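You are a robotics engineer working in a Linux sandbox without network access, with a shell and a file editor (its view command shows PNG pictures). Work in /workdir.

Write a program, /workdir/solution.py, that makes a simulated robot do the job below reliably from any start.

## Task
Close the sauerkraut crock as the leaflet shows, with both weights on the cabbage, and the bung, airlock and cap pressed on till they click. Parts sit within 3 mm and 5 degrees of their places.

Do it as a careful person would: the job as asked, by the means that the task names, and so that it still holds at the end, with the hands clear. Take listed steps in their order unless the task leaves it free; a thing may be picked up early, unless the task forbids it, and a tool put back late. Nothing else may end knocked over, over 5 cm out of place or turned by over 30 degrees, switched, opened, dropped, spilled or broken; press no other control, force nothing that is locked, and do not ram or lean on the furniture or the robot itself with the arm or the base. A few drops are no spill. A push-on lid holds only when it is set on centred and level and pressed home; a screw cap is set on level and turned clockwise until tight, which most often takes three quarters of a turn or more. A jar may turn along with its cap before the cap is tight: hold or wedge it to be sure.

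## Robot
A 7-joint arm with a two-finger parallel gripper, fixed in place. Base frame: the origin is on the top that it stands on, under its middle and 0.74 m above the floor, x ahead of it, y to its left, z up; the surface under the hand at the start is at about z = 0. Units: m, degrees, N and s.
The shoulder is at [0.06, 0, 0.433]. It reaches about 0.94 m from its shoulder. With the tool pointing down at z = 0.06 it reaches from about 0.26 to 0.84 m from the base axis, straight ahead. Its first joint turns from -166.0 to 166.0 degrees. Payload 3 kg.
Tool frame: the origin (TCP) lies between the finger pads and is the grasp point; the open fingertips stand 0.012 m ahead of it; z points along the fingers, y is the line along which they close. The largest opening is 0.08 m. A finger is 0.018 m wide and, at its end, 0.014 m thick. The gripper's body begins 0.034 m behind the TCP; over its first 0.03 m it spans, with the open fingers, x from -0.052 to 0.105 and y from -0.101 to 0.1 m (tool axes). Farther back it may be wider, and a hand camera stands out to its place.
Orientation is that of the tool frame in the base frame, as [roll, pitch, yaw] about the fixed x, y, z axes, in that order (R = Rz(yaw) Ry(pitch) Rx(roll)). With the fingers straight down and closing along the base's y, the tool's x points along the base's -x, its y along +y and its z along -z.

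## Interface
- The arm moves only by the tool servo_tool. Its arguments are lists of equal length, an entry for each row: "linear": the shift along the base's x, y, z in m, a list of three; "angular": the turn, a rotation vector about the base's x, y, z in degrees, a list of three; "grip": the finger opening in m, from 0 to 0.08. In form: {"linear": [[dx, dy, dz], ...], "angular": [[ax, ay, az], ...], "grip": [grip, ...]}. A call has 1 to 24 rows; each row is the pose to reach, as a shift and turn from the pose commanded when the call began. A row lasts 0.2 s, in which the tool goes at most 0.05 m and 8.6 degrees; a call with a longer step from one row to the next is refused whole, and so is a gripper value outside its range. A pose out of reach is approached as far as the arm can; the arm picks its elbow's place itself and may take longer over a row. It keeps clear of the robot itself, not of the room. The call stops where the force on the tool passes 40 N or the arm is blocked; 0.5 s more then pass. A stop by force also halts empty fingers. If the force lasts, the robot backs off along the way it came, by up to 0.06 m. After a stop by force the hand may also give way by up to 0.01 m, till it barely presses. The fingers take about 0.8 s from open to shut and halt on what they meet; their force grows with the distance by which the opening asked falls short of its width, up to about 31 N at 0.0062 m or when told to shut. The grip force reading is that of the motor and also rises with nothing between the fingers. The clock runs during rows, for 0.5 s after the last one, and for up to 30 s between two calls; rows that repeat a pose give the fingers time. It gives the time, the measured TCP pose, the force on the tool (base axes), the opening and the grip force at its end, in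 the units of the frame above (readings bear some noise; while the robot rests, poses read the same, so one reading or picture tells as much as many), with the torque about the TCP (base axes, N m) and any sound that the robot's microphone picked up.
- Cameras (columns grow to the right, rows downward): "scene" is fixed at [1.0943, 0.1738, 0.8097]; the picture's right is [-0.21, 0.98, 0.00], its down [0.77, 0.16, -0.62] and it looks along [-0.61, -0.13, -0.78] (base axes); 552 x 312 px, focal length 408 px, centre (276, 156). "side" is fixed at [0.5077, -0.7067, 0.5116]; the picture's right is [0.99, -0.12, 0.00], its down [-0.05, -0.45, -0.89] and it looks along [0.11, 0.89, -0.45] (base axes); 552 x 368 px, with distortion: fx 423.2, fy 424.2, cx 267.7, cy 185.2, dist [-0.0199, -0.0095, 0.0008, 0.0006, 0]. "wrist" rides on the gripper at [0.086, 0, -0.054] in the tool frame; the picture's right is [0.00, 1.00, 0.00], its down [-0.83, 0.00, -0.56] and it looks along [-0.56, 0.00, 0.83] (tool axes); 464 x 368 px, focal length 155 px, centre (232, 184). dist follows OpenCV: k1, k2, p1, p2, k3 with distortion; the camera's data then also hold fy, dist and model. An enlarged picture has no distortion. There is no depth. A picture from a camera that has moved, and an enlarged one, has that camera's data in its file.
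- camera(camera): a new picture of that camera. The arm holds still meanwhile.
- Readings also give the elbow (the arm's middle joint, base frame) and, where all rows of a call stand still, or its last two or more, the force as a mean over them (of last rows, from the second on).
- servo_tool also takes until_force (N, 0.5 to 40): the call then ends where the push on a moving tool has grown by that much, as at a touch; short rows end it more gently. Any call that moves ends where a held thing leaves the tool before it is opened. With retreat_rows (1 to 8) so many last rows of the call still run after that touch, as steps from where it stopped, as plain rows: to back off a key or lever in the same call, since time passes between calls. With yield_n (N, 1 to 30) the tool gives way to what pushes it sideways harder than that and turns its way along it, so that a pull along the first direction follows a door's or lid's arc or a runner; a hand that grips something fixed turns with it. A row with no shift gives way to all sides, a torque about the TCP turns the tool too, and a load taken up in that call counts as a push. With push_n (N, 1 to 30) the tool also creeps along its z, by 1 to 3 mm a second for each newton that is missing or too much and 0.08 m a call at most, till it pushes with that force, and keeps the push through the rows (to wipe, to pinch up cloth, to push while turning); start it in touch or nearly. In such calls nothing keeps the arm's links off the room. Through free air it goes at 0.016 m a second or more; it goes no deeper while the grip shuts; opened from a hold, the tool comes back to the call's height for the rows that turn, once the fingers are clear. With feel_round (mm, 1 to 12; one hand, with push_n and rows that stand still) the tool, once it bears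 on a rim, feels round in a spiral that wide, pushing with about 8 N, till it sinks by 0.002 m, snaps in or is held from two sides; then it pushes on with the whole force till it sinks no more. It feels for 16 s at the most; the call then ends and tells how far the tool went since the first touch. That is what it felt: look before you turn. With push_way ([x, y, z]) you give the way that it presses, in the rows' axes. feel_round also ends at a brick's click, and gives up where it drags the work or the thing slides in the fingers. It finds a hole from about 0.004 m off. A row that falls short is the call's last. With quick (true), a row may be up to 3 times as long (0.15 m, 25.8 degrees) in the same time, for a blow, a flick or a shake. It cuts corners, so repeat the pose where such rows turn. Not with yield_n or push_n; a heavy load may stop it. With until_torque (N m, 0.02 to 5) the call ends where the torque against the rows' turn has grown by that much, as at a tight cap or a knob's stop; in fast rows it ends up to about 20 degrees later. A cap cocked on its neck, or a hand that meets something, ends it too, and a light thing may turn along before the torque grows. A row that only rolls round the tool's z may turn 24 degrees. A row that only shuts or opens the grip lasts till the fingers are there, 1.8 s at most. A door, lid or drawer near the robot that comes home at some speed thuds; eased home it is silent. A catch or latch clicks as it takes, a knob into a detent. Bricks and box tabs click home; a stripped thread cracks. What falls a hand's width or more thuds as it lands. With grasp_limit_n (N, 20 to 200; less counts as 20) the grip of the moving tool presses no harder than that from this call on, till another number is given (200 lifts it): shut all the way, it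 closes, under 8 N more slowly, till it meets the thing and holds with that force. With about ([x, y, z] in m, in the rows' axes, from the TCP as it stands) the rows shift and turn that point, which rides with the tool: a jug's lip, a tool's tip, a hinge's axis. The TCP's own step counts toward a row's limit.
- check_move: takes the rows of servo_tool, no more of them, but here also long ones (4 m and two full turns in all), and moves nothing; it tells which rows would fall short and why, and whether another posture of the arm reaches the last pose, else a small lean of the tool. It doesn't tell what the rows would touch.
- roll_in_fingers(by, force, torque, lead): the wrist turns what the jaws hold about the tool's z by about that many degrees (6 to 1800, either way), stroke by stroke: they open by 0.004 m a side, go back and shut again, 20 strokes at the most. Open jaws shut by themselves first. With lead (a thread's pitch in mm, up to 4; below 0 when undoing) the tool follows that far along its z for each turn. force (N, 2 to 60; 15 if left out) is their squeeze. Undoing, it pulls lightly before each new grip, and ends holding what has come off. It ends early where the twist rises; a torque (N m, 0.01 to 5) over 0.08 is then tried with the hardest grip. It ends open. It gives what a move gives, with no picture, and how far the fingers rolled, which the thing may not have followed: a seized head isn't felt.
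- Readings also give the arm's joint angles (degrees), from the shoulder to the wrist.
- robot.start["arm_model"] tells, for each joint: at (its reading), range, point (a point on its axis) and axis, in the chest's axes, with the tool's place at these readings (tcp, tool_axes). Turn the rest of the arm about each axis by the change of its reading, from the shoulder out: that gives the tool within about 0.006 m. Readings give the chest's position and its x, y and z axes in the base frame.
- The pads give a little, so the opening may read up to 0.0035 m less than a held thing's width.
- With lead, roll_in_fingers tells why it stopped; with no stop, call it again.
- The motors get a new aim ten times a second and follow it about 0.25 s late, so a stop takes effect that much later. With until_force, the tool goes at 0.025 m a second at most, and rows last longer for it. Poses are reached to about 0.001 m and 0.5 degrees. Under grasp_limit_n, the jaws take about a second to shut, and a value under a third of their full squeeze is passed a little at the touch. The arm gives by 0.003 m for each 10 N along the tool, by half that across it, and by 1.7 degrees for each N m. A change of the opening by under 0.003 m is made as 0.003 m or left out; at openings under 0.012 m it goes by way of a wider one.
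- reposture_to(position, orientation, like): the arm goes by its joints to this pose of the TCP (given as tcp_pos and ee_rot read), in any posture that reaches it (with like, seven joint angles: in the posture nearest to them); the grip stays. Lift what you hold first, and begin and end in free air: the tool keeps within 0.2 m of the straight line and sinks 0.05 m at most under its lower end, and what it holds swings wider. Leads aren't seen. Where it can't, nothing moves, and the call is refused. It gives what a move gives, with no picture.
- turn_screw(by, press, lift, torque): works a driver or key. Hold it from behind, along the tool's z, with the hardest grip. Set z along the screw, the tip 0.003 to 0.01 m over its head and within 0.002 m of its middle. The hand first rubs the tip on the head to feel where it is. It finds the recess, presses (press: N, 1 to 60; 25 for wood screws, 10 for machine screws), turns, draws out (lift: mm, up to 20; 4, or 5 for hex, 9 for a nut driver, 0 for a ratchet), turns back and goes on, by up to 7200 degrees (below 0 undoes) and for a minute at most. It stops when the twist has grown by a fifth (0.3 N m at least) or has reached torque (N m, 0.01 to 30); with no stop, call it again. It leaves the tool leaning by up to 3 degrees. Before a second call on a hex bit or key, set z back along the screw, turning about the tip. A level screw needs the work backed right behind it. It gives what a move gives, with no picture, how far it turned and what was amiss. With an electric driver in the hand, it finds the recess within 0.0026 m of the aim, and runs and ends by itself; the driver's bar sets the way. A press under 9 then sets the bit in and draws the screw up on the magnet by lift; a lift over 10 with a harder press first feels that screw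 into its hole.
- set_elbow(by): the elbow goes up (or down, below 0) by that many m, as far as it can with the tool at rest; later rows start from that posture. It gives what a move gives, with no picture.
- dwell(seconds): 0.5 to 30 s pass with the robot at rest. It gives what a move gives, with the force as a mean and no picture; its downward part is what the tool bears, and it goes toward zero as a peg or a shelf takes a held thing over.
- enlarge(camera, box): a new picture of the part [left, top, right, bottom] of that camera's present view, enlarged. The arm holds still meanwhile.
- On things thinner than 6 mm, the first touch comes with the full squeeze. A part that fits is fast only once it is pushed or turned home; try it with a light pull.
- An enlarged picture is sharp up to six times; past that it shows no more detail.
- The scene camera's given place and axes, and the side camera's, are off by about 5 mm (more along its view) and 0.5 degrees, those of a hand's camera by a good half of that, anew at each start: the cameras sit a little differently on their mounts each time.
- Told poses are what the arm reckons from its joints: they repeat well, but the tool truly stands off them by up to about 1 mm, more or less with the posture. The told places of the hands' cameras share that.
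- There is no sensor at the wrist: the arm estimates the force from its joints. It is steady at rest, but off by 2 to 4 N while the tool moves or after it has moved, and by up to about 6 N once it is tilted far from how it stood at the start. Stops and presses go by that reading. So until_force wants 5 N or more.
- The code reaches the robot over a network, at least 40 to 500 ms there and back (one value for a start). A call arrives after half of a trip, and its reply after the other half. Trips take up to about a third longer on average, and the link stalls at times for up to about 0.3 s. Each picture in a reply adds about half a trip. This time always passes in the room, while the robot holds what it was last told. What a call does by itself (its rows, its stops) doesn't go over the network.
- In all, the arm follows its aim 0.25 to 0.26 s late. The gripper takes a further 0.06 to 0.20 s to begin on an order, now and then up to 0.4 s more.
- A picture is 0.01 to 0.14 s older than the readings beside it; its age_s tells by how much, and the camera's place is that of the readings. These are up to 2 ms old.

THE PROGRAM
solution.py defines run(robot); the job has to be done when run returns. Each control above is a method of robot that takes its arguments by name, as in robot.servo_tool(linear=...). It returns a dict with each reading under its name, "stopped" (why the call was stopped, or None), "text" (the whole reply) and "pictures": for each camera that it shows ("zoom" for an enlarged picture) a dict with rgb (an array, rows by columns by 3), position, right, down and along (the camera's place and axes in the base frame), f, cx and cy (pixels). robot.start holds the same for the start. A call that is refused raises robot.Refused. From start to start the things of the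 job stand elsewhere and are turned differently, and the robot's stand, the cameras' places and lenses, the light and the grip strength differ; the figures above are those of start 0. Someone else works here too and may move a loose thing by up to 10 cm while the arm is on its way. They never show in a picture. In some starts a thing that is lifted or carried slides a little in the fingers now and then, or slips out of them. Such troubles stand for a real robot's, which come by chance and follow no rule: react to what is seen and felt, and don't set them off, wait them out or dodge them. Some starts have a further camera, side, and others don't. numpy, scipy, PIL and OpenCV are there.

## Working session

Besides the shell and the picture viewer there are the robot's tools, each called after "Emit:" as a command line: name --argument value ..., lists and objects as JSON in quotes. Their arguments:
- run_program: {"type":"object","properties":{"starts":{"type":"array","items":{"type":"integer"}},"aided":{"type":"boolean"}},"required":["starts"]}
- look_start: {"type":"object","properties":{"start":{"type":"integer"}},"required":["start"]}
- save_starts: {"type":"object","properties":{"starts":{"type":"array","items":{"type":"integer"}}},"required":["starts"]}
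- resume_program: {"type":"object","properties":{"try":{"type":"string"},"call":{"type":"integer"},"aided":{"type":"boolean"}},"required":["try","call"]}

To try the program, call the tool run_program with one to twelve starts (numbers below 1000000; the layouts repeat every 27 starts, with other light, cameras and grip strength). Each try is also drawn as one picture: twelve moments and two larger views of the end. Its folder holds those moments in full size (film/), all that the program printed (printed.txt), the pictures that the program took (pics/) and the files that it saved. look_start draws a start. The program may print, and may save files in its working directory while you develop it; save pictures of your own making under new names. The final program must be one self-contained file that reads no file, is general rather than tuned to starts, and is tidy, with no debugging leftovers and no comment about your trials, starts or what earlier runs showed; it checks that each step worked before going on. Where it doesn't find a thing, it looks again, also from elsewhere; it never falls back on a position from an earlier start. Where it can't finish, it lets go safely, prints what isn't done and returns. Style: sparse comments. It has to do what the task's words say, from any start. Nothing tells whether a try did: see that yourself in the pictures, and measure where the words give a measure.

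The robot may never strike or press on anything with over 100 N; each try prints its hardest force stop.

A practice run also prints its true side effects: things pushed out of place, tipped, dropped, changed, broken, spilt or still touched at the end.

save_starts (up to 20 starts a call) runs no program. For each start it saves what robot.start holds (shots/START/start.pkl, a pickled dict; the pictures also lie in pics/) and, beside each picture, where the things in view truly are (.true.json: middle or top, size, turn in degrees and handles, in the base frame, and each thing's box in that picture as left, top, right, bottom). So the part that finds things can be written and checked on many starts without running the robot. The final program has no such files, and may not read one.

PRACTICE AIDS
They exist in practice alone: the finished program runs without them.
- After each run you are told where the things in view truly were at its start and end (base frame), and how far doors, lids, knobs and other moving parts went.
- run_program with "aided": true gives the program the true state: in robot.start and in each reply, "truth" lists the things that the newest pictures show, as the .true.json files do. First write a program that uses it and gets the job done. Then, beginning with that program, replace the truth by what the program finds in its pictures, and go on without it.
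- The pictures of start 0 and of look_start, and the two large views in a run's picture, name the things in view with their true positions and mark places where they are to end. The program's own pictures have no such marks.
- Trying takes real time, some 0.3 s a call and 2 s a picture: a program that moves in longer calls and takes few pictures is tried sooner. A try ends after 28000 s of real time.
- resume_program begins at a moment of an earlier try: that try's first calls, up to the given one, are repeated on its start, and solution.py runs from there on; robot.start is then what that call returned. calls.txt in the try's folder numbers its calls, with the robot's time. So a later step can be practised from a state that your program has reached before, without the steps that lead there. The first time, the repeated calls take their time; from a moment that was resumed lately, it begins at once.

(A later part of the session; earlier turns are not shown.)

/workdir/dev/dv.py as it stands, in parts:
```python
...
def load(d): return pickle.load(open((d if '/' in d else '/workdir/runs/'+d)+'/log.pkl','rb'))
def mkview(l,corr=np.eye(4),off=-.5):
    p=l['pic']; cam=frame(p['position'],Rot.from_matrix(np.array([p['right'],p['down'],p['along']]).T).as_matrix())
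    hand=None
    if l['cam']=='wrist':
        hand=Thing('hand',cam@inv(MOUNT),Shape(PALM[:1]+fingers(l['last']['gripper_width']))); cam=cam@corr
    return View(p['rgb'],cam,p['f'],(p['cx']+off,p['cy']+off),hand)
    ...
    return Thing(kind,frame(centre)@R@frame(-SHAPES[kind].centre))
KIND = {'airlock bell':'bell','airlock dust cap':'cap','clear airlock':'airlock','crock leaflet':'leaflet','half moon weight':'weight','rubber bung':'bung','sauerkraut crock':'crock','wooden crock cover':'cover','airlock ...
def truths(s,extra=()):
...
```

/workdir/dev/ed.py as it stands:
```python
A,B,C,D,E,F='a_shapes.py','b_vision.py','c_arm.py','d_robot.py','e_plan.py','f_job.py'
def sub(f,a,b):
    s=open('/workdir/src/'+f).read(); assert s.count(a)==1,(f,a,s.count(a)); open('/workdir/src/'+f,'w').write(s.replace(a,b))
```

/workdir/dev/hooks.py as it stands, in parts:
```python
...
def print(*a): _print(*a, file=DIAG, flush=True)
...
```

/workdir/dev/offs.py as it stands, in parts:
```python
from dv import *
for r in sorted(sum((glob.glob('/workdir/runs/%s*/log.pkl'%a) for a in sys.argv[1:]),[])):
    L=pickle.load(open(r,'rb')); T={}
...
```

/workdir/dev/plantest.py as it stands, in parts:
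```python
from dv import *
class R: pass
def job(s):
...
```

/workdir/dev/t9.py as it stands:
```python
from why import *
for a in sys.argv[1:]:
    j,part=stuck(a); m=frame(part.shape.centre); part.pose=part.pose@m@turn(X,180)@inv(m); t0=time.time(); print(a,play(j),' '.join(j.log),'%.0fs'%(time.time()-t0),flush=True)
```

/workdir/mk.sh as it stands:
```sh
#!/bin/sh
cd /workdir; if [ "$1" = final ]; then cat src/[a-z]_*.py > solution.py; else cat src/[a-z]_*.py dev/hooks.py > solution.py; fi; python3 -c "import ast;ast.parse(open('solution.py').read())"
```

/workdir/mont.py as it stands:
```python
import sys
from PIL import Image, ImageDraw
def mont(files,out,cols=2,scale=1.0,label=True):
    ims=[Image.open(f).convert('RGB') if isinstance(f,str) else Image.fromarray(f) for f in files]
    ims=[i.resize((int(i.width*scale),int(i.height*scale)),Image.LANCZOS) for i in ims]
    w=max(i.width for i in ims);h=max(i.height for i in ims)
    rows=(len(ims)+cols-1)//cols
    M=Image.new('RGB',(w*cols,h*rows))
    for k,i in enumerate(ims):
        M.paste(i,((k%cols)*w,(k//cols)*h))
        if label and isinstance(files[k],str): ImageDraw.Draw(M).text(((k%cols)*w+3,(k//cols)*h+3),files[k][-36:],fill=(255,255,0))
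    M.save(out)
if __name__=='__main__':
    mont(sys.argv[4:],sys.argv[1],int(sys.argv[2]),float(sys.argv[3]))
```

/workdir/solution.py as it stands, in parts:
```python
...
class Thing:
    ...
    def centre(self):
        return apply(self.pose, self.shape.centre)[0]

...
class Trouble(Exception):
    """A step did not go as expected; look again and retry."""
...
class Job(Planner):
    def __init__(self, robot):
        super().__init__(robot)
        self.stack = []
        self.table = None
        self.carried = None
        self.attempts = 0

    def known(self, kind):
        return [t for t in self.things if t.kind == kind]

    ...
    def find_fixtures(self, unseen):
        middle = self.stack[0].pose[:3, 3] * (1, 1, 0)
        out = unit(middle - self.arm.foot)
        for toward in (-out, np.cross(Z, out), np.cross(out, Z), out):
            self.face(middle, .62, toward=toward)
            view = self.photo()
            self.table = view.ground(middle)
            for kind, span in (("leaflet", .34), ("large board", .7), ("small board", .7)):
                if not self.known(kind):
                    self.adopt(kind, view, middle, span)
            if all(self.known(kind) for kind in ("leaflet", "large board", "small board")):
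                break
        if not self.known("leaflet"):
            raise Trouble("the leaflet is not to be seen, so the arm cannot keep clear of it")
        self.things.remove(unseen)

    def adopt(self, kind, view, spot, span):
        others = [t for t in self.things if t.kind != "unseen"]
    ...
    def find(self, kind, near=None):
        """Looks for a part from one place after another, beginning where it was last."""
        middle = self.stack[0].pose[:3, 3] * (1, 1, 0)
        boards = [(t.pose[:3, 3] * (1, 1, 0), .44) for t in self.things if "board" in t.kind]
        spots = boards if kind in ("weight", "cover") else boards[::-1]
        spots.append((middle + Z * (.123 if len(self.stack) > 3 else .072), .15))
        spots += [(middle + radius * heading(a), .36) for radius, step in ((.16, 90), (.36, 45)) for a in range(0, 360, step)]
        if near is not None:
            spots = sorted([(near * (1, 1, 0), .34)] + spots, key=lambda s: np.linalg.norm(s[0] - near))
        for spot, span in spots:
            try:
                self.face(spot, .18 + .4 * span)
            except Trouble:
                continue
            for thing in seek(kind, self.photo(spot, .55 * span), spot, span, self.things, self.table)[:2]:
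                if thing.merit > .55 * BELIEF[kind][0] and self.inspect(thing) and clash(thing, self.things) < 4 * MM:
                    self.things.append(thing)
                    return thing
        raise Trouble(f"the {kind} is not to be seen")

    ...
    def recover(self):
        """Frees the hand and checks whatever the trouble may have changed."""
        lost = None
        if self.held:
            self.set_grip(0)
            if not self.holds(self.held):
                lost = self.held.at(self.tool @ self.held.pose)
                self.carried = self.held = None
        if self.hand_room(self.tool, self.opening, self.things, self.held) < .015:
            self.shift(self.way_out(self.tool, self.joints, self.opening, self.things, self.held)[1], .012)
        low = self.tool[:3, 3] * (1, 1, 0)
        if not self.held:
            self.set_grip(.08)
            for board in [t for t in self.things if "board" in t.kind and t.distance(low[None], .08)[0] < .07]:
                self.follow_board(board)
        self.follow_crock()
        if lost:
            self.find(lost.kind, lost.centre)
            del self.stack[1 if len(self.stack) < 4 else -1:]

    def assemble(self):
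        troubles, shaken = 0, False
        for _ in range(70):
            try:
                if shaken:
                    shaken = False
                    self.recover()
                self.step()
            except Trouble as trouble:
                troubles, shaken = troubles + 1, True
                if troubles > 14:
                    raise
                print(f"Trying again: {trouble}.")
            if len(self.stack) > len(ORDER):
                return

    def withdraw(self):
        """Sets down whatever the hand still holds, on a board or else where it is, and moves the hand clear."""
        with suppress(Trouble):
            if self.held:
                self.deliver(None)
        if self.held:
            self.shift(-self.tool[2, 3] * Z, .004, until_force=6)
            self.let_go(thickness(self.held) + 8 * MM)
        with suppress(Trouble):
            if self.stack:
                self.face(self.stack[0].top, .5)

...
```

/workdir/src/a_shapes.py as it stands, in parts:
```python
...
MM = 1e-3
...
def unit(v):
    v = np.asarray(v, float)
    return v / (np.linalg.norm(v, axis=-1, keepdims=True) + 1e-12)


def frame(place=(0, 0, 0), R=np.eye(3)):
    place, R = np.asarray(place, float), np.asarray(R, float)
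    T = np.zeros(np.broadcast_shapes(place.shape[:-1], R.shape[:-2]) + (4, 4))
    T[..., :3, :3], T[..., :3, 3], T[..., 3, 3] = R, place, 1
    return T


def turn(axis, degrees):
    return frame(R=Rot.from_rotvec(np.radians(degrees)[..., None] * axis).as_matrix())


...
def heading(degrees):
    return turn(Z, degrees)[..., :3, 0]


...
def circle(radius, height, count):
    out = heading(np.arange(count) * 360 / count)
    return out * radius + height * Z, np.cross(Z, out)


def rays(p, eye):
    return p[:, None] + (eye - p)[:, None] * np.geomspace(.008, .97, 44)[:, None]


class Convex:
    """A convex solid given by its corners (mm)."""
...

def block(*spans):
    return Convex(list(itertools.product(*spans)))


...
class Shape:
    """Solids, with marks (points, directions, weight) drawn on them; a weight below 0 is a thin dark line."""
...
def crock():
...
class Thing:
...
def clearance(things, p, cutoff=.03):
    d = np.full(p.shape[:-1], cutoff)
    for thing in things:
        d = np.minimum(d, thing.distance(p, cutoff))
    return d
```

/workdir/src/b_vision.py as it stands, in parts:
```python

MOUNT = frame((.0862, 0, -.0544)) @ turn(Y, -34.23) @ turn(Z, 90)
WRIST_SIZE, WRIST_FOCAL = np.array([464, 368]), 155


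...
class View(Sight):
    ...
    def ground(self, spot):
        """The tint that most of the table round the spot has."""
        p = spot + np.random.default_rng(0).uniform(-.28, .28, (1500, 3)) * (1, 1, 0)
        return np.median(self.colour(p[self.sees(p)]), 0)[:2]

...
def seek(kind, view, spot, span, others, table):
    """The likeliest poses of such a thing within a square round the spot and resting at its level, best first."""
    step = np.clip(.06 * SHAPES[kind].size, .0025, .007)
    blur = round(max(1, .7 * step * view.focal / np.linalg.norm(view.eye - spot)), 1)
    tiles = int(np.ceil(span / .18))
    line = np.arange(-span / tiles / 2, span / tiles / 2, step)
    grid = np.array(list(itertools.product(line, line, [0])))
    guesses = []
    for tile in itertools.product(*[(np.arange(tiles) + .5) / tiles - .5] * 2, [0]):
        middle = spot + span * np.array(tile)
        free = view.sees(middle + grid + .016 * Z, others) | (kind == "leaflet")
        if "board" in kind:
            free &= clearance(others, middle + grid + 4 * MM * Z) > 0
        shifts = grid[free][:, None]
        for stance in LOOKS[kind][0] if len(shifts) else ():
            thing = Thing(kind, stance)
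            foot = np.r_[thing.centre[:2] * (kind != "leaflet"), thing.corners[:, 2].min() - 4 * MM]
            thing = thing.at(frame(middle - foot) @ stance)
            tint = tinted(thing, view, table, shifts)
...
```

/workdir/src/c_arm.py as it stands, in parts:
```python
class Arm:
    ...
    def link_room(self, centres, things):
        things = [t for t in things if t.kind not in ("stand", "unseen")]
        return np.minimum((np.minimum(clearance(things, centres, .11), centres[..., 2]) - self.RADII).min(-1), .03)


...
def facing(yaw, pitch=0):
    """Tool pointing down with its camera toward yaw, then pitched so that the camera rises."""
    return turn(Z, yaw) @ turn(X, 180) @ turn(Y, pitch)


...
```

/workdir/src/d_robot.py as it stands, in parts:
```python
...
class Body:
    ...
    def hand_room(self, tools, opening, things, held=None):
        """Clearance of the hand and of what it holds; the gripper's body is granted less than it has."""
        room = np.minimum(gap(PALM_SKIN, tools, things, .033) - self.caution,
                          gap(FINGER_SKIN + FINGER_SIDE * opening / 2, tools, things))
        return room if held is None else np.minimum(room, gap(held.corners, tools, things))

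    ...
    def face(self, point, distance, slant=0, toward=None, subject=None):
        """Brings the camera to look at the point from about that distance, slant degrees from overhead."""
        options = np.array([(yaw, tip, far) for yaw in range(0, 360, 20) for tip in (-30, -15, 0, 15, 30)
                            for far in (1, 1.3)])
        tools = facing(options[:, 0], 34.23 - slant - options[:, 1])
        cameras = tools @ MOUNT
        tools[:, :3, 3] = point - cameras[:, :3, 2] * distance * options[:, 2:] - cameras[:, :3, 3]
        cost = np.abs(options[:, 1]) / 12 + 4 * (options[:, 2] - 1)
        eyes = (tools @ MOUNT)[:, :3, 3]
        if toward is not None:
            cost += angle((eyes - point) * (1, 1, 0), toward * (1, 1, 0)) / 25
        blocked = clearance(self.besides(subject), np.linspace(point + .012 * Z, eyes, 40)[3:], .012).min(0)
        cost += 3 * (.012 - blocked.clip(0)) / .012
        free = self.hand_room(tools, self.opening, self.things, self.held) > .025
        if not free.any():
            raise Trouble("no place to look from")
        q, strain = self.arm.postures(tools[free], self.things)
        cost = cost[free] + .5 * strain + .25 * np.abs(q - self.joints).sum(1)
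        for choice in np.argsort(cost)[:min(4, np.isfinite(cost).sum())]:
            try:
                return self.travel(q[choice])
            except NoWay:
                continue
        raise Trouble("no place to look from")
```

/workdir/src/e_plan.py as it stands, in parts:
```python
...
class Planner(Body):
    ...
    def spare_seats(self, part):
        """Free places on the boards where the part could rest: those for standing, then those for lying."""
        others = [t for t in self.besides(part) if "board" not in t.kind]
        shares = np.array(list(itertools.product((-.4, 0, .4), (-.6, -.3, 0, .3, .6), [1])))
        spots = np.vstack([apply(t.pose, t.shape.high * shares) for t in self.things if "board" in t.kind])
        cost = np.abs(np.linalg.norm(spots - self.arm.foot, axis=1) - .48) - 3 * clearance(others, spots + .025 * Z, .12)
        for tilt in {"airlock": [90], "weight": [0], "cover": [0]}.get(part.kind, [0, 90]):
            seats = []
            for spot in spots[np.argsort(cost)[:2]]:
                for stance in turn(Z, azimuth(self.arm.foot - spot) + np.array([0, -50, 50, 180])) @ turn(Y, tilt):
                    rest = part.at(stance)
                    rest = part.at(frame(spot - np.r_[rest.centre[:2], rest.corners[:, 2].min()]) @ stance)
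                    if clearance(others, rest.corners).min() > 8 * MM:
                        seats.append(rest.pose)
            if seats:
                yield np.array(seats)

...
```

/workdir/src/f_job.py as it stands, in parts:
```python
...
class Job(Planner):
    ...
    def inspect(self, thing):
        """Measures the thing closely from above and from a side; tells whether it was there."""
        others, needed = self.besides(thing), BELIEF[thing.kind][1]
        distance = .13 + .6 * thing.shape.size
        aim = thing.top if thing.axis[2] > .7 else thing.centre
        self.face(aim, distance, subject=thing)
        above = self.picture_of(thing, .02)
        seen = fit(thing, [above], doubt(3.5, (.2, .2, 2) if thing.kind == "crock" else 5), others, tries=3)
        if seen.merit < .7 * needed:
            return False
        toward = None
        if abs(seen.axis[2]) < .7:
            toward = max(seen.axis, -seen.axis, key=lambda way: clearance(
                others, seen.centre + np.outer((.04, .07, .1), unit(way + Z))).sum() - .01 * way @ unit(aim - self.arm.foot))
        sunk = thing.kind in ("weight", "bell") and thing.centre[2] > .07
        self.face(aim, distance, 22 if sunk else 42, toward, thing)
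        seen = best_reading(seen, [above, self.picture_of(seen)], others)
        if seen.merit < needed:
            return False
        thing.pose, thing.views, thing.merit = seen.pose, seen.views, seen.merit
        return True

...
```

```bash
cd /workdir && for r in 013_start7 013_start8 014_start16 014_start12; do echo $r; tac runs/$r/diag.txt | awk '/inspect: True cap/{buf=""; f=1; next} f{buf=$0 "\n" buf} /choose_grip: bell/{if(f){printf "%s", buf; exit}}' | cut -c1-150; done
```

```text
013_start7
  #301 p76 choose_grip: bell lean 5 roll 0 beta 85 s 37 off 5 open 37 room 5.0 (state 8) [2s]
  #310 p78 measure_held: o[-38.2  -0.1   7. ] axis[87.3  0.2 -2.7] m0.61  err[-0.3 -0.3  0.4] tilt92 [0s]
  #310 p78 pick: width 22.3 [0s]
  #316 p78 vantage: [ 5.8 10.5  0. ] [0s]
  #318 p79 sight: [0.3 0.6 0. ] m0.64 75 err[ 0.2 -0.4  1. ] tilt0 [0s]
  #319 p80 measure_held: o[-37.3  -0.1   6.8] axis[86.8  0.3 -3.2] m0.72  err[0.7 0.3 1.3] tilt0 [0s]
  #321 p81 measure_held: o[-37.1  -0.1   6.7] axis[86.8  0.3 -3.2] m0.69  err[0.7 0.4 0.6] tilt0 [0s]
     slide dev [-0.   0.3 -0.1] rot [-0.1  0.1 -0.1] F [2.9 1.1 2.2]
     slide dev [-0.2  0.9  0.4] rot [ 0.4 -0.  -0. ] F [2.3 0.7 2.6]
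     slide dev [ 0.1 -0.1 -0.4] rot [-0.1  0.1 -0. ] F [2.6 0.3 1.8]
     slide dev [-0.  -0.4  0.5] rot [-0.1  0.1 -0. ] F [3.5 0.  3.1]
  #328 p81 lower: let go at [-0.  -0.4  0. ] from seat [0s]
  #334 p83 inspect: True bell c[241.2 454.  194.6] az-119 tilt0.0 m0.48 err[-0.8 -1.   1.6] tilt0 [2s]
     correct airlock True [-0.3 -0.4  0.3] m0.81
  #334 p83 misfit: [1.3 0.3 0.  0. ] [0s]
013_start8
  #289 p73 choose_grip: bell none (state 11) [4s]
Trying again: the bell cannot be grasped.
  #292 p74 follow_crock: crock c[367.  453.5  57.6] az13 tilt0.1 m0.73 err[ 0.  -1.5 -0.4] tilt0 [1s]
  #298 p76 inspect: True bell c[366.4 452.  192.9] az-18 tilt0.0 m0.62 err[ 0.4 -0.  -0.1] tilt0 [2s]
     correct airlock True [-0.1  0.  -0.2] m0.81
  #298 p76 misfit: [ 1.1 -1.   0.   0. ] [0s]
014_start16
  #282 p69 choose_grip: bell lean 10 roll 0 beta 80 s 38 off 5 open 37 room 3.8 (state 6) [3s]
  #291 p71 measure_held: o[-36.2  -0.1  11.9] axis[ 79.3   0.3 -10.7] m0.75  err[0.1 0.4 0.3] tilt90 [0s]
  #291 p71 pick: width 22.5 [1s]
  #296 p71 vantage: [0. 0. 0.] [0s]
  #298 p72 sight: [-0.  -0.2 -0. ] m0.66 76 err[ 0.1 -0.2  0.5] tilt0 [0s]
  #299 p73 measure_held: o[-36.6  -0.1  12. ] axis[ 79.7   0.1 -10.3] m0.69  err[ 0.2 -0.3  0.3] tilt1 [0s]
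     slide dev [-0.6  0.6 -0.4] rot [0.  0.1 0. ] F [ 1.9 -2.2 -1.3]
     slide dev [ 0.6 -0.3 -0.1] rot [ 0.   0.1 -0.1] F [ 2.  -3.  -0.9]
     slide dev [-0.2  0.6  0.2] rot [ 0.   0.1 -0.1] F [ 2.2 -3.4 -0.9]
     slide dev [-0.4 -0.7 -0. ] rot [-0.  -0.3 -0. ] F [ 4.6 -4.6 -0.6]
  #306 p73 lower: let go at [-0.4 -0.7  0. ] from seat [0s]
  #312 p75 inspect: True bell c[324.4 401.2 193.7] az-147 tilt0.0 m0.55 err[0.4 0.2 0.7] tilt0 [2s]
     correct airlock True [0.  0.4 0.2] m0.82
  #312 p75 misfit: [1.9 0.1 0.  0. ] [0s]
014_start12
  #260 p66 choose_grip: bell lean 0 roll -0 beta 0 s 41 off 0 open 37 room 7.2 (state 5) [1s]
  #270 p68 measure_held: o[ 0.9  0.2 40.4] axis[  2.4  -0.5 -87.5] m0.77  err[-1.2  1.8  1.1] tilt0 [0s]
  #270 p68 pick: width 22.2 [0s]
  #272 p68 vantage: [0. 0. 0.] [0s]
  #274 p69 sight: [0.  0.3 0.1] m0.70 74 err[-0.1  0.5  0.9] tilt0 [0s]
  #275 p70 measure_held: o[ 0.7  0.2 40.5] axis[  1.7  -0.  -88.3] m0.66  err[-0.6  1.1  1.3] tilt2 [0s]
     slide dev [-0.3 -0.2 -0.2] rot [0.1 0.1 0.1] F [ 0.4 -0.4 -0.2]
     slide dev [ 0.1 -0.1 -0.8] rot [0.1 0.1 0.1] F [-0.2 -1.3  0. ]
     slide dev [ 0.  -0.2  0.2] rot [-0.5 -0.3  0.1] F [ 0.  -1.4 -0.2]
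     slide dev [0.1 0.2 0.4] rot [-0.   0.  -0.2] F [ 0.7 -0.7 -0.2]
  #282 p70 lower: let go at [0.1 0.2 0. ] from seat [0s]
  #287 p72 inspect: True bell c[570.4  78.5 193.6] az-16 tilt0.0 m0.56 err[0.4 0.5 0.6] tilt0 [2s]
     correct airlock True [-0.   0.   0.5] m0.81
  #287 p72 misfit: [ 1.2 -0.8  0.   0. ] [0s]
```

```bash
cd /workdir/dev && export OMP_NUM_THREADS=1 && cat > drift.py <<'E'
from dv import *
for r in sorted(sum((glob.glob('/workdir/runs/%s*/log.pkl'%a) for a in sys.argv[1:]),[])):
    L=pickle.load(open(r,'rb')); T={}; out=[]; last=None
    for l in L:
        for t in l['truth'] or []: T[t['name']]=np.array(t['centre'])
        if 'wooden crock cover' in T and abs(T['wooden crock cover'][2]-.125)<.002:
            s=(tuple(np.round(1000*T['sauerkraut crock'][:2]).astype(int).tolist()),tuple(np.round(1000*T['wooden crock cover'][:2]).astype(int).tolist()))
            if s!=last: out.append('#%d %s%s'%(l['n'],s[0] if not last or last[0]!=s[0] else '',s[1]))
            last=s
    print(r.split('/')[-2],' '.join(out))
    print('      ',' '.join(' '.join(x.split()[i] for i in (0,))+x[x.index('F='):x.index(']')+1] for x in open(r[:-7]+'diag.txt') if 'snap' in x))
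E
python3 drift.py 013 014
```

```text
013_start1 #134 (321, 458)(320, 457) #167 (319, 457)
       #186F=[-6.  -8.4 24. ] #245F=[-2.6 -4.9 19.5] #338F=[-4.3 -3.6 19.5]
013_start15 #157 (298, 457)(298, 457)
       #215F=[-3.4 -6.1 23.9] #277F=[-1.4 -3.6 17.6]
013_start3 #135 (485, 73)(485, 73) #368 (484, 73)
       #185F=[-4.6 -0.5 17.7] #293F=[-4.1  0.4 17.5] #385F=[-5.6  0.6 18.4]
013_start5 #130 (267, 472)(266, 473) #222 (266, 472)
       #182F=[-1.7 -4.6 19.6] #241F=[-0.8 -2.9 18.6] #337F=[-2.2 -6.  16.8]
013_start7 #136 (239, 455)(240, 455) #231 (240, 454) #253 (240, 455) #368 (240, 454)
       #187F=[-4.5 -5.  18.3] #248F=[-3.7 -3.5 14.4] #384F=[-2.5 -7.8 16.9]
013_start8 #128 (367, 454)(367, 454) #185 (367, 455)(367, 454) #222 (367, 453) #244 (367, 454) #328 (366, 454)
       #181F=[-5.4 -5.9 23.3] #240F=[-2.6 -3.1 17.3] #346F=[-3.6 -4.4 19.7]
014_start12 #130 (569, 79)(570, 79) #187 (571, 79) #222 (570, 79)
       #183F=[-4.4 -1.4 14.8] #242F=[-3.9 -2.6 20.6] #332F=[-4.5 -0.9 13.5]
014_start13 #130 (254, 453)(253, 453) #228 (252, 453)
       #184F=[ 1.3 -3.8 14.4] #247F=[ 1.9 -2.9 17. ]
014_start15 #131 (298, 457)(298, 458) #281 (298, 456)(298, 457)
       #188F=[-4.2 -6.5 22.9] #247F=[-0.5 -4.4 16.1] #498F=[-2.9 -3.4 14.6]
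014_start16 #131 (325, 403)(325, 403) #163 (325, 404) #184 (325, 403) #219 (326, 402)
       #180F=[ 0.5 -5.2 17.1] #238F=[-1.2 -5.3 21.6] #359F=[-1.8 -6.1 17. ]
014_start17 #177 (454, 197)(454, 197) #279 (454, 196) #369 (453, 196)
       #240F=[-6.9 -2.3 18.9] #297F=[-4.3 -2.6 18.6] #384F=[-6.4 -3.5 14.7]
014_start18 #131 (365, 411)(365, 411)
       #185F=[-4.9 -9.4 25.8] #244F=[-3.  -2.4 14.8] #334F=[-2.6 -2.3 19.8]
014_start19 #137 (314, 424)(314, 424) #351 (315, 424)
       #191F=[-2.9 -8.2 19.1] #251F=[-3.3 -2.3 14.4] #347F=[-3.7 -6.1 17.8]
```

```bash
cd /workdir/dev && export OMP_NUM_THREADS=1 && cat > e1.py <<'E'
from ed import *
sub(F,'''        spots.append((middle + Z * (.123 if len(self.stack) > 3 else .072), .15))
''','''        spots.append((middle + Z * (.123 if len(self.stack) > 3 else .11 if kind == "cover" else .072), .15))
''')
sub(F,'''        if lost:
            self.find(lost.kind, lost.centre)
            del self.stack[1 if len(self.stack) < 4 else -1:]
''','''        if lost:
            fallen = self.find(lost.kind, lost.centre)
            if fallen.kind != "cover" or fallen.centre[2] < .1:
                del self.stack[1 if len(self.stack) < 4 else -1:]  # what it may have struck is measured again
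''')
sub(F,'''            except Trouble as trouble:
                troubles, shaken''','''            except self.setbacks as trouble:
                troubles, shaken''')
sub(F,'''        self.attempts = 0

''','''        self.attempts = 0
        self.setbacks = (Trouble, robot.Refused)

''')
sub(F,'''        with suppress(Trouble):
            if self.held:''','''        with suppress(*self.setbacks):
            if self.held:''')
sub(F,'''        with suppress(Trouble):
            if self.stack:''','''        with suppress(*self.setbacks):
            if self.stack:''')
sub(F,'''        except Trouble as trouble:
            print(f"Giving''','''        except self.setbacks as trouble:
            print(f"Giving''')
sub(F,'''        if not self.known("leaflet"):
            raise Trouble("the leaflet is not to be seen, so the arm cannot keep clear of it")
''','''        if not self.known("leaflet"):
            raise Trouble("the leaflet is not to be seen, so the arm cannot keep clear of it")
        if not self.known("large board") + self.known("small board"):
            raise Trouble("the boards are not to be seen")
''')
E
python3 e1.py; cd ..; ./mk.sh final; awk 'length>120{print FILENAME":"FNR": "$0}' src/*.py; python3 -m pyflakes solution.py 2>&1 | head; python3 - <<'E'
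import ast,re,collections
s=open('/workdir/solution.py').read(); t=ast.parse(s)
names=[n.name for n in ast.walk(t) if isinstance(n,(ast.FunctionDef,ast.ClassDef))]+[x.id for n in t.body if isinstance(n,ast.Assign) for tt in n.targets for x in ast.walk(tt) if isinstance(x,ast.Name)]+[n.attr for n in ast.walk(t) if isinstance(n,ast.Attribute) and isinstance(n.ctx,ast.Store)]
print([n for n in set(names) if len(re.findall(r'\b%s\b'%n,s))<2]); print(len(s),s.count('\n'))
E
```

```text
src/a_shapes.py:214:     return Shape([Convex([(x, y, z) for x in (-210, 210) for y, z in ((-97, 0), (56, 265), (62, 263), (98, 0))])], marks)
src/a_shapes.py:234:     "cap": Shape([Sweep([(20, 0, .7), (22.95, 0), (22.9, 10.2), (22.75, 10.6, .6), (22, 11), (0, 11), (0, 9), (20, 9)])]),
src/b_vision.py:197:     "large board": (turn(Z, np.arange(0, 180, 3)), BLUE, np.array(list(itertools.product((-.075, .075), (-.14, 0, .14), [.008])))),
src/b_vision.py:198:     "small board": (turn(Z, np.arange(0, 180, 5)), BLUE, np.array(list(itertools.product((-.06, 0, .06), (-.07, .07), [.008])))),
src/d_robot.py:63:         return np.minimum(self.hand_room(tools, self.opening, self.things, self.held), self.arm.link_room(balls, self.things))
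src/d_robot.py:71:             for q in np.linspace(self.joints, stop, 2 + int(np.abs((stop - self.joints) * (1, 1, 1, 1, 1, 1, .4)).max() / .9))[1:]:
src/e_plan.py:110:         usable = np.flatnonzero(free.any(0) & (self.hand_room(np.linspace(tools, looks, 4)[1:], opening, things).min(0) > 2 * MM)
src/e_plan.py:118:         cost += height[usable] / .012 + (.03 - body[usable]) / .015 + .05 * np.abs(q - self.joints).sum(1) * (part is None)
src/e_plan.py:142:         usable &= self.hand_room(np.linspace(self.tool, tools, 5)[1:], self.opening, self.things, self.held).min(0) > 6 * MM
src/e_plan.py:158:         cost = np.abs(np.linalg.norm(spots - self.arm.foot, axis=1) - .48) - 3 * clearance(others, spots + .025 * Z, .12)
src/e_plan.py:171:         """A stroke with a fingertip (tool, opening, approach shift, posture, stroke) that brings the part into the open."""
src/f_job.py:138:                 others, seen.centre + np.outer((.04, .07, .1), unit(way + Z))).sum() - .01 * way @ unit(aim - self.arm.foot))
src/f_job.py:153:         spots += [(middle + radius * heading(a), .36) for radius, step in ((.16, 90), (.36, 45)) for a in range(0, 360, step)]
python3.13: No module named pyflakes
[]
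83161 1581
```

```bash
cd /workdir/dev && export OMP_NUM_THREADS=1 && cat > e1.py <<'E'
from ed import *
sub(A,'''    return Shape([Convex([(x, y, z) for x in (-210, 210) for y, z in ((-97, 0), (56, 265), (62, 263), (98, 0))])], marks)''',
'''    section = (-97, 0), (56, 265), (62, 263), (98, 0)
    return Shape([Convex([(x, y, z) for x in (-210, 210) for y, z in section])], marks)''')
sub(A,'''(22.75, 10.6, .6), (22, 11), (0, 11), (0, 9), (20, 9)])]),''','''(22.75, 10.6, .6), (22, 11), (0, 11), (0, 9),
                         (20, 9)])]),''')
sub(A,'''def block(*spans):
    return Convex(list(itertools.product(*spans)))''','''def block(*spans):
    return Convex(lattice(*spans))''')
sub(A,'''def rays(p, eye):''','''def lattice(*values):
    return np.array(list(itertools.product(*values)))


def rays(p, eye):''')
sub(B,'np.array(list(itertools.product((-.075, .075), (-.14, 0, .14), [.008])))','lattice((-.075, .075), (-.14, 0, .14), [.008])')
sub(B,'np.array(list(itertools.product((-.06, 0, .06), (-.07, .07), [.008])))','lattice((-.06, 0, .06), (-.07, .07), [.008])')
sub(B,'np.array(list(itertools.product(line, line, [0])))','lattice(line, line, [0])')
sub(B,'''    for tile in itertools.product(*[(np.arange(tiles) + .5) / tiles - .5] * 2, [0]):
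        middle = spot + span * np.array(tile)
''','''    for middle in spot + span * lattice(*[(np.arange(tiles) + .5) / tiles - .5] * 2, [0]):
''')
sub(D,'''        return np.minimum(self.hand_room(tools, self.opening, self.things, self.held), self.arm.link_room(balls, self.things))''',
'''        return np.minimum(self.hand_room(tools, self.opening, self.things, self.held),
                          self.arm.link_room(balls, self.things))''')
sub(D,'''            for q in np.linspace(self.joints, stop, 2 + int(np.abs((stop - self.joints) * (1, 1, 1, 1, 1, 1, .4)).max() / .9))[1:]:
''','''            swing = np.abs((stop - self.joints) * (1, 1, 1, 1, 1, 1, .4)).max()
            for q in np.linspace(self.joints, stop, 2 + int(swing / .9))[1:]:
''')
sub(D,'''        options = np.array([(yaw, tip, far) for yaw in range(0, 360, 20) for tip in (-30, -15, 0, 15, 30)
                            for far in (1, 1.3)])
        tools = facing(options[:, 0], 34.23 - slant - options[:, 1])
        cameras = tools @ MOUNT
        tools[:, :3, 3] = point - cameras[:, :3, 2] * distance * options[:, 2:] - cameras[:, :3, 3]
        cost = np.abs(options[:, 1]) / 12 + 4 * (options[:, 2] - 1)
''','''        yaw, tip, far = lattice(range(0, 360, 20), (-30, -15, 0, 15, 30), (1, 1.3)).T
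        tools = facing(yaw, WRIST_PITCH - slant - tip)
        cameras = tools @ MOUNT
        tools[:, :3, 3] = point - cameras[:, :3, 2] * distance * far[:, None] - cameras[:, :3, 3]
        cost = np.abs(tip) / 12 + 4 * (far - 1)
''')
sub(B,'''MOUNT = frame((.0862, 0, -.0544)) @ turn(Y, -34.23) @ turn(Z, 90)
WRIST_SIZE, WRIST_FOCAL = np.array([464, 368]), 155
''','''WRIST_SIZE, WRIST_FOCAL, WRIST_PITCH = np.array([464, 368]), 155, 34.23
MOUNT = frame((.0862, 0, -.0544)) @ turn(Y, -WRIST_PITCH) @ turn(Z, 90)
''')
sub(E,'''        usable = np.flatnonzero(free.any(0) & (self.hand_room(np.linspace(tools, looks, 4)[1:], opening, things).min(0) > 2 * MM)
                                & (self.hand_room(looks, opening, things, held) > 8 * MM))
''','''        descends = self.hand_room(np.linspace(tools, looks, 4)[1:], opening, things).min(0) > 2 * MM
        usable = np.flatnonzero(free.any(0) & descends & (self.hand_room(looks, opening, things, held) > 8 * MM))
''')
sub(E,'''        cost += height[usable] / .012 + (.03 - body[usable]) / .015 + .05 * np.abs(q - self.joints).sum(1) * (part is None)
''','''        cost += height[usable] / .012 + (.03 - body[usable]) / .015
        cost += .05 * np.abs(q - self.joints).sum(1) * (part is None)
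''')
sub(E,'''        usable &= self.hand_room(np.linspace(self.tool, tools, 5)[1:], self.opening, self.things, self.held).min(0) > 6 * MM
''','''        ways = np.linspace(self.tool, tools, 5)[1:]
        usable &= self.hand_room(ways, self.opening, self.things, self.held).min(0) > 6 * MM
''')
sub(E,'''        cost = np.abs(np.linalg.norm(spots - self.arm.foot, axis=1) - .48) - 3 * clearance(others, spots + .025 * Z, .12)
''','''        reach = np.linalg.norm(spots - self.arm.foot, axis=1)
        cost = np.abs(reach - .48) - 3 * clearance(others, spots + .025 * Z, .12)
''')
sub(E,'np.array(list(itertools.product((-.4, 0, .4), (-.6, -.3, 0, .3, .6), [1])))','lattice((-.4, 0, .4), (-.6, -.3, 0, .3, .6), [1])')
sub(E,'A stroke with a fingertip (tool, opening, approach shift, posture, stroke) that brings the part into the open.','A fingertip stroke (tool, opening, approach shift, posture, stroke) that brings the part into the open.')
sub(F,'''            toward = max(seen.axis, -seen.axis, key=lambda way: clearance(
                others, seen.centre + np.outer((.04, .07, .1), unit(way + Z))).sum() - .01 * way @ unit(aim - self.arm.foot))
''','''            ends = np.array([seen.axis, -seen.axis])
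            sightlines = seen.centre + np.multiply.outer((.04, .07, .1), unit(ends + Z))
            toward = ends[np.argmax(clearance(others, sightlines).sum(0) - .01 * ends @ unit(aim - self.arm.foot))]
''')
sub(F,'''        spots += [(middle + radius * heading(a), .36) for radius, step in ((.16, 90), (.36, 45)) for a in range(0, 360, step)]
''','''        spots += [(middle + way, .36) for radius, count in ((.16, 4), (.36, 8)) for way in circle(radius, 0, count)[0]]
''')
E
python3 e1.py; cd ..; ./mk.sh; awk 'length>120{print FILENAME":"FNR": "$0}' src/*.py; cd dev; python3 t9.py 014_start13:10:cap
```

```text
Traceback (most recent call last):
  File "/workdir/dev/t9.py", line 3, in <module>
    j,part=stuck(a); m=frame(part.shape.centre); part.pose=part.pose@m@turn(X,180)@inv(m); t0=time.time(); print(a,play(j),' '.join(j.log),'%.0fs'%(time.time()-t0),flush=True)
           ~~~~~^^^
  File "/workdir/dev/why.py", line 12, in stuck
    r,n,k=a.split(':'); S=pickle.load(open(f'/workdir/runs/{r}/states.pkl','rb'))[int(n)]; j=job(startno(r)%27); j.things=[Thing(k,p) for k,p,_ in S['things']]; j.stack=[j.things[i] for i in S['stack']]
                                                                                             ~~~^^^^^^^^^^^^^^^
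  File "/workdir/dev/plantest.py", line 5, in job
    j=Job(r); j.things=[Thing(k,p) for k,p in pickle.load(open(f'/workdir/dev/world_{s}.pkl','rb'))]
  File "<string>", line 1135, in __init__
AttributeError: 'R' object has no attribute 'Refused'
```

```bash
cd /workdir/dev && export OMP_NUM_THREADS=1 && sed -i 's/^class R: pass/class R: Refused=KeyError/' plantest.py && python3 t9.py 014_start13:10:cap; cd ..; ./mk.sh; awk 'length>120{print FILENAME":"FNR}' src/*.py; grep -c lattice src/*.py; tail -3 solution.py | cut -c1-150; ls runs | tail -3
```

```text
014_start13:10:cap True pick cap 50 stage pick cap 20 | 8s
src/a_shapes.py:2
src/b_vision.py:4
src/c_arm.py:0
src/d_robot.py:1
src/e_plan.py:1
src/f_job.py:0
    finally:
        for i, f in FITS.items(): LOG[i]['fit'] = f
        pickle.dump(LOG, open('log.pkl', 'wb')); pickle.dump(STATES, open('states.pkl', 'wb')); print('cpu %.0f s, %d MB' % (time.process_time(), __im
014_start19
014_start9
015_start13
```

Emit:
run_program --starts '[9,14,40,56,60,91]' --aided true

```text
start 9: the program ran to its end; ended at 663 s after 404 calls; force stops 0; side effects: none; picture: runs/016_start9/film.png
truly, at the start (base frame, m): sauerkraut crock middle [0.377, 0.4, 0.058], turned -18.0 degrees; half moon weight middle [0.188, 0.675, 0.024], turned 76.0 degrees; half moon weight middle [0.24, 0.554, 0.024], turned -90.0 degrees; wooden crock cover middle [0.388, 0.6, 0.025], turned -90.0 degrees; airlock bell middle [0.347, 0.294, 0.011], turned -2.0 degrees; rubber bung middle [0.235, 0.262, 0.022], turned -19.0 degrees; clear airlock middle [0.434, 0.178, 0.019], turned -3.0 degrees; airlock dust cap middle [0.267, 0.128, 0.014], turned -41.0 degrees; airlock board middle [0.3, 0.192, 0.014],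 turned -91.0 degrees
truly, at the end (base frame, m): sauerkraut crock middle [0.377, 0.4, 0.058], turned -18.0 degrees; half moon weight middle [0.407, 0.39, 0.088], turned -19.0 degrees; half moon weight middle [0.346, 0.41, 0.088], turned 162.0 degrees; wooden crock cover middle [0.377, 0.4, 0.125], turned -93.0 degrees; airlock bell middle [0.377, 0.4, 0.193], turned 32.0 degrees; rubber bung middle [0.377, 0.4, 0.137], turned -5.0 degrees; clear airlock middle [0.377, 0.4, 0.177], turned -129.0 degrees; airlock dust cap middle [0.377, 0.4, 0.219], turned -47.0 degrees

start 14: the program ran to its end; ended at 698 s after 377 calls; force stops 0; side effects: none; picture: runs/016_start14/film.png
truly, at the start (base frame, m): sauerkraut crock middle [0.332, 0.453, 0.058], turned 97.0 degrees; half moon weight middle [0.449, 0.162, 0.024], turned -107.0 degrees; half moon weight middle [0.427, 0.294, 0.024], turned 102.0 degrees; wooden crock cover middle [0.262, 0.25, 0.025], turned 90.0 degrees; airlock bell middle [0.31, 0.62, 0.029], turned 90.0 degrees; rubber bung middle [0.367, 0.65, 0.022], turned 68.0 degrees; clear airlock middle [0.327, 0.72, 0.027], turned -113.0 degrees; airlock dust cap middle [0.399, 0.709, 0.014], turned 7.0 degrees; crock leaflet middle [0.049, 0.457, 0.133], turned 85.0 degrees; crock lid board middle [0.33, 0.25, 0.004], turned 90.0 degrees
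truly, at the end (base frame, m): sauerkraut crock middle [0.332, 0.453, 0.058], turned 97.0 degrees; half moon weight middle [0.336, 0.421, 0.088], turned -84.0 degrees; half moon weight middle [0.329, 0.485, 0.088], turned 97.0 degrees; wooden crock cover middle [0.334, 0.453, 0.125], turned 81.0 degrees; airlock bell middle [0.334, 0.453, 0.193], turned 97.0 degrees; rubber bung middle [0.334, 0.453, 0.137], turned 61.0 degrees; clear airlock middle [0.334, 0.453, 0.177], turned 86.0 degrees; airlock dust cap middle [0.334, 0.453, 0.219], turned -1.0 degrees
truly, parts that move: kitchen scale tare button slides from 0 (shut) to 2 (open) mm: -0 at the start, -0 to -0 on the way, -0 at the end

start 40: the program ran to its end; ended at 635 s after 394 calls; force stops 0; side effects: none; picture: runs/016_start40/film.png
truly, at the start (base frame, m): sauerkraut crock middle [0.254, 0.453, 0.058], turned 175.0 degrees; half moon weight middle [0.416, 0.171, 0.024], turned 12.0 degrees; half moon weight middle [0.409, 0.3, 0.024], turned 93.0 degrees; wooden crock cover middle [0.263, 0.247, 0.025], turned 93.0 degrees; airlock bell middle [0.345, 0.752, 0.011], turned 170.0 degrees; rubber bung middle [0.325, 0.616, 0.022], turned -1.0 degrees; clear airlock middle [0.27, 0.666, 0.027], turned 61.0 degrees; airlock dust cap middle [0.416, 0.697, 0.014], turned 23.0 degrees; crock leaflet middle [0.04, 0.46, 0.133], turned 90.0 degrees; crock lid board middle [0.331, 0.251, 0.004], turned 93.0 degrees; airlock board middle [0.337, 0.65, 0.014], turned 88.0 degrees
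truly, at the end (base frame, m): sauerkraut crock middle [0.254, 0.453, 0.058], turned 175.0 degrees; half moon weight middle [0.286, 0.451, 0.088], turned -4.0 degrees; half moon weight middle [0.222, 0.455, 0.088], turned 175.0 degrees; wooden crock cover middle [0.254, 0.454, 0.125], turned 138.0 degrees; airlock bell middle [0.255, 0.454, 0.193], turned 134.0 degrees; rubber bung middle [0.254, 0.454, 0.137], turned -4.0 degrees; clear airlock middle [0.254, 0.454, 0.177], turned 101.0 degrees; airlock dust cap middle [0.254, 0.454, 0.219], turned -92.0 degrees

start 56: the program ran to its end; ended at 564 s after 339 calls; force stops 0; side effects: none; picture: runs/016_start56/film.png
truly, at the start (base frame, m): sauerkraut crock middle [0.323, 0.462, 0.058], turned -164.0 degrees; half moon weight middle [0.423, 0.194, 0.024], turned 123.0 degrees; half moon weight middle [0.41, 0.296, 0.024], turned 90.0 degrees; wooden crock cover middle [0.262, 0.25, 0.025], turned 90.0 degrees; airlock bell middle [0.336, 0.59, 0.029], turned -175.0 degrees; rubber bung middle [0.389, 0.6, 0.022], turned -158.0 degrees; clear airlock middle [0.28, 0.764, 0.019], turned 88.0 degrees; airlock dust cap middle [0.355, 0.677, 0.014], turned 102.0 degrees; crock leaflet middle [0.062, 0.462, 0.133], turned 90.0 degrees; airlock board middle [0.35, 0.655, 0.014], turned 90.0 degrees; crock lid board middle [0.33, 0.25, 0.004], turned 90.0 degrees
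truly, at the end (base frame, m): sauerkraut crock middle [0.323, 0.462, 0.058], turned -164.0 degrees; half moon weight middle [0.292, 0.453, 0.088], turned -164.0 degrees; half moon weight middle [0.354, 0.471, 0.088], turned 16.0 degrees; wooden crock cover middle [0.323, 0.462, 0.125], turned 121.0 degrees; airlock bell middle [0.321, 0.461, 0.193], turned -150.0 degrees; rubber bung middle [0.323, 0.462, 0.137], turned -157.0 degrees; clear airlock middle [0.323, 0.462, 0.177], turned 176.0 degrees; airlock dust cap middle [0.323, 0.462, 0.219], turned 103.0 degrees

start 60: the program ran to its end; ended at 680 s after 346 calls; force stops 0; side effects: none; picture: runs/016_start60/film.png
truly, at the start (base frame, m): sauerkraut crock middle [0.395, 0.38, 0.058], turned 12.0 degrees; half moon weight middle [0.241, 0.638, 0.024], turned 86.0 degrees; half moon weight middle [0.235, 0.546, 0.024], turned -94.0 degrees; wooden crock cover middle [0.386, 0.582, 0.025], turned -94.0 degrees; airlock bell middle [0.314, 0.211, 0.029], turned 57.0 degrees; rubber bung middle [0.26, 0.23, 0.022], turned -90.0 degrees; clear airlock middle [0.414, 0.214, 0.019], turned 1.0 degrees; airlock dust cap middle [0.265, 0.138, 0.014], turned -42.0 degrees; crock lid board middle [0.318, 0.586, 0.004], turned -94.0 degrees; airlock board middle [0.3, 0.195, 0.014], turned -90.0 degrees; crock leaflet middle [0.615, 0.455, 0.133], turned -89.0 degrees
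truly, at the end (base frame, m): sauerkraut crock middle [0.395, 0.38, 0.058], turned 12.0 degrees; half moon weight middle [0.425, 0.386, 0.088], turned 11.0 degrees; half moon weight middle [0.363, 0.374, 0.088], turned -169.0 degrees; wooden crock cover middle [0.395, 0.38, 0.125], turned -111.0 degrees; airlock bell middle [0.394, 0.382, 0.193], turned 103.0 degrees; rubber bung middle [0.395, 0.38, 0.137], turned -19.0 degrees; clear airlock middle [0.395, 0.38, 0.177], turned 17.0 degrees; airlock dust cap middle [0.395, 0.38, 0.219], turned -120.0 degrees
truly, parts that move: kitchen scale tare button slides from 0 (shut) to 2 (open) mm: -0 at the start, -0 to -0 on the way, -0 at the end

start 91: the program ran to its end; ended at 607 s after 344 calls; force stops 0; side effects: none; picture: runs/016_start91/film.png
truly, at the start (base frame, m): sauerkraut crock middle [0.35, 0.461, 0.058], turned 87.0 degrees; half moon weight middle [0.448, 0.142, 0.021], turned -143.0 degrees; half moon weight middle [0.41, 0.296, 0.024], turned 90.0 degrees; wooden crock cover middle [0.262, 0.25, 0.025], turned 90.0 degrees; airlock bell middle [0.336, 0.597, 0.029], turned -41.0 degrees; rubber bung middle [0.328, 0.654, 0.022], turned -62.0 degrees; clear airlock middle [0.307, 0.803, 0.019], turned -105.0 degrees; airlock dust cap middle [0.391, 0.723, 0.014], turned 163.0 degrees; crock leaflet middle [0.042, 0.505, 0.133], turned 90.0 degrees; airlock board middle [0.35, 0.655, 0.014], turned 90.0 degrees
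truly, at the end (base frame, m): sauerkraut crock middle [0.35, 0.461, 0.058], turned 87.0 degrees; half moon weight middle [0.349, 0.429, 0.088], turned -92.0 degrees; half moon weight middle [0.352, 0.493, 0.088], turned 87.0 degrees; wooden crock cover middle [0.35, 0.461, 0.125], turned 73.0 degrees; airlock bell middle [0.35, 0.462, 0.193], turned -25.0 degrees; rubber bung middle [0.35, 0.461, 0.137], turned -79.0 degrees; clear airlock middle [0.35, 0.461, 0.177], turned -118.0 degrees; airlock dust cap middle [0.35, 0.461, 0.219], turned 146.0 degrees
```

```bash
cd /workdir; for r in runs/016_*; do echo "== $r"; grep -E "Trying|Giving|Not done|closed|cpu|BOLD|none|push|REFUSED|Traceback|inspect: False|thud|find \(" $r/diag.txt | cut -c1-150; grep -c snap $r/diag.txt; done
```

```text
== runs/016_start14
Trying again: stopped in row 5: the held thing left the tool; the commanded pose is now the measured one.
#114 p35 find ('cover', array([0.3, 0.3, 0.1]))
The crock is closed.
cpu 175 s, 528 MB
3
== runs/016_start40
Trying again: the bung is no longer where it was.
  #151 p45 inspect: False bung c[323.8 616.5  22.5] az0 tilt0.0 m0.88 err[-41.2 -63.5   0.5] tilt0 [0s]
#151 p45 find ('bung', array([0.3, 0.6, 0. ]))
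The crock is closed.
cpu 171 s, 530 MB
3
== runs/016_start56
The crock is closed.
cpu 149 s, 518 MB
3
== runs/016_start60
The crock is closed.
cpu 142 s, 520 MB
3
== runs/016_start9
     #329 reposture_to z=133.7 F=[ 0.3  0.4 -0.8] the held thing left the tool; the commanded pose is now the measured one ['heard: thud']
Trying again: the held thing left the tool; the commanded pose is now the measured one.
#336 p82 find ('cap', array([0.4, 0.2, 0.1]))
The crock is closed.
cpu 170 s, 531 MB
3
== runs/016_start91
#29 p14 find ('airlock',)
The crock is closed.
cpu 156 s, 521 MB
3
```

```bash
cd /workdir/dev && export OMP_NUM_THREADS=1 && cat > replay.py <<'E'
# replays logged pictures through the vision calls, to see their memory peaks
import tracemalloc
from dv import *
L=load(sys.argv[1]); S=pickle.load(open(f'/workdir/runs/{sys.argv[1]}/states.pkl','rb'))[0]
things=[Thing(k,p) for k,p,_ in S['things']]
tracemalloc.start()
def peak(name,f):
    tracemalloc.reset_peak(); b=tracemalloc.get_traced_memory()[0]; r=f(); c,p=tracemalloc.get_traced_memory(); print(name,'peak',(p-b)>>20,'kept',(c-b)>>20,flush=True); return r
print([(i,l['tag'],l['cam'],l['pic']['rgb'].shape,l['pic']['rgb'].dtype) for i,l in enumerate(L[:14])])
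v=peak('view',lambda:mkview(L[1])); crock=things[1]; spot=crock.centre*(1,1,0)
table=v.ground(spot)
peak('crock',lambda:seek('crock',v,spot,.9,[],table))
for k,span in (('leaflet',.34),('large board',.7),('cover',.44),('weight',.44),('airlock',.44),('bell',.44),('cap',.44),('bung',.44)):
    peak(k,lambda:seek(k,v,spot,span,things[:2],table))
print({b:m.nbytes>>10 for b,m in v.maps.items()})
E
python3 replay.py 016_start60
```

```text
[(0, 'calibrate', 'wrist', (368, 464, 3), dtype('uint8')), (1, 'survey', 'wrist', (368, 464, 3), dtype('uint8')), (2, 'survey', 'wrist', (368, 464, 3), dtype('uint8')), (3, 'survey', 'wrist', (368, 464, 3), dtype('uint8')), (4, 'survey', 'wrist', (368, 464, 3), dtype('uint8')), (5, 'survey', 'wrist', (368, 464, 3), dtype('uint8')), (6, 'survey', 'wrist', (368, 464, 3), dtype('uint8')), (7, 'calibrate_tilt', 'wrist', (368, 464, 3), dtype('uint8')), (8, 'calibrate_tilt', 'wrist', (368, 464, 3), dtype('uint8')), (9, 'inspect', 'wrist', (368, 464, 3), dtype('uint8')), (10, 'inspect', 'wrist', (368, 464, 3), dtype('uint8')), (11, 'survey', 'wrist', (368, 464, 3), dtype('uint8')), (12, 'survey', 'wrist', (368, 464, 3), dtype('uint8')), (13, 'survey', 'wrist', (368, 464, 3), dtype('uint8'))]
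view peak 11 kept 7
crock peak 23 kept 10
leaflet peak 10 kept 0
large board peak 7 kept 0
cover peak 8 kept 0
weight peak 5 kept 0
airlock peak 10 kept 2
bell peak 35 kept 0
cap peak 29 kept 0
bung peak 35 kept 0
{np.float64(1.2): 2668, 7: 2668, 4: 2668, 2: 2668, 1: 2668}
```

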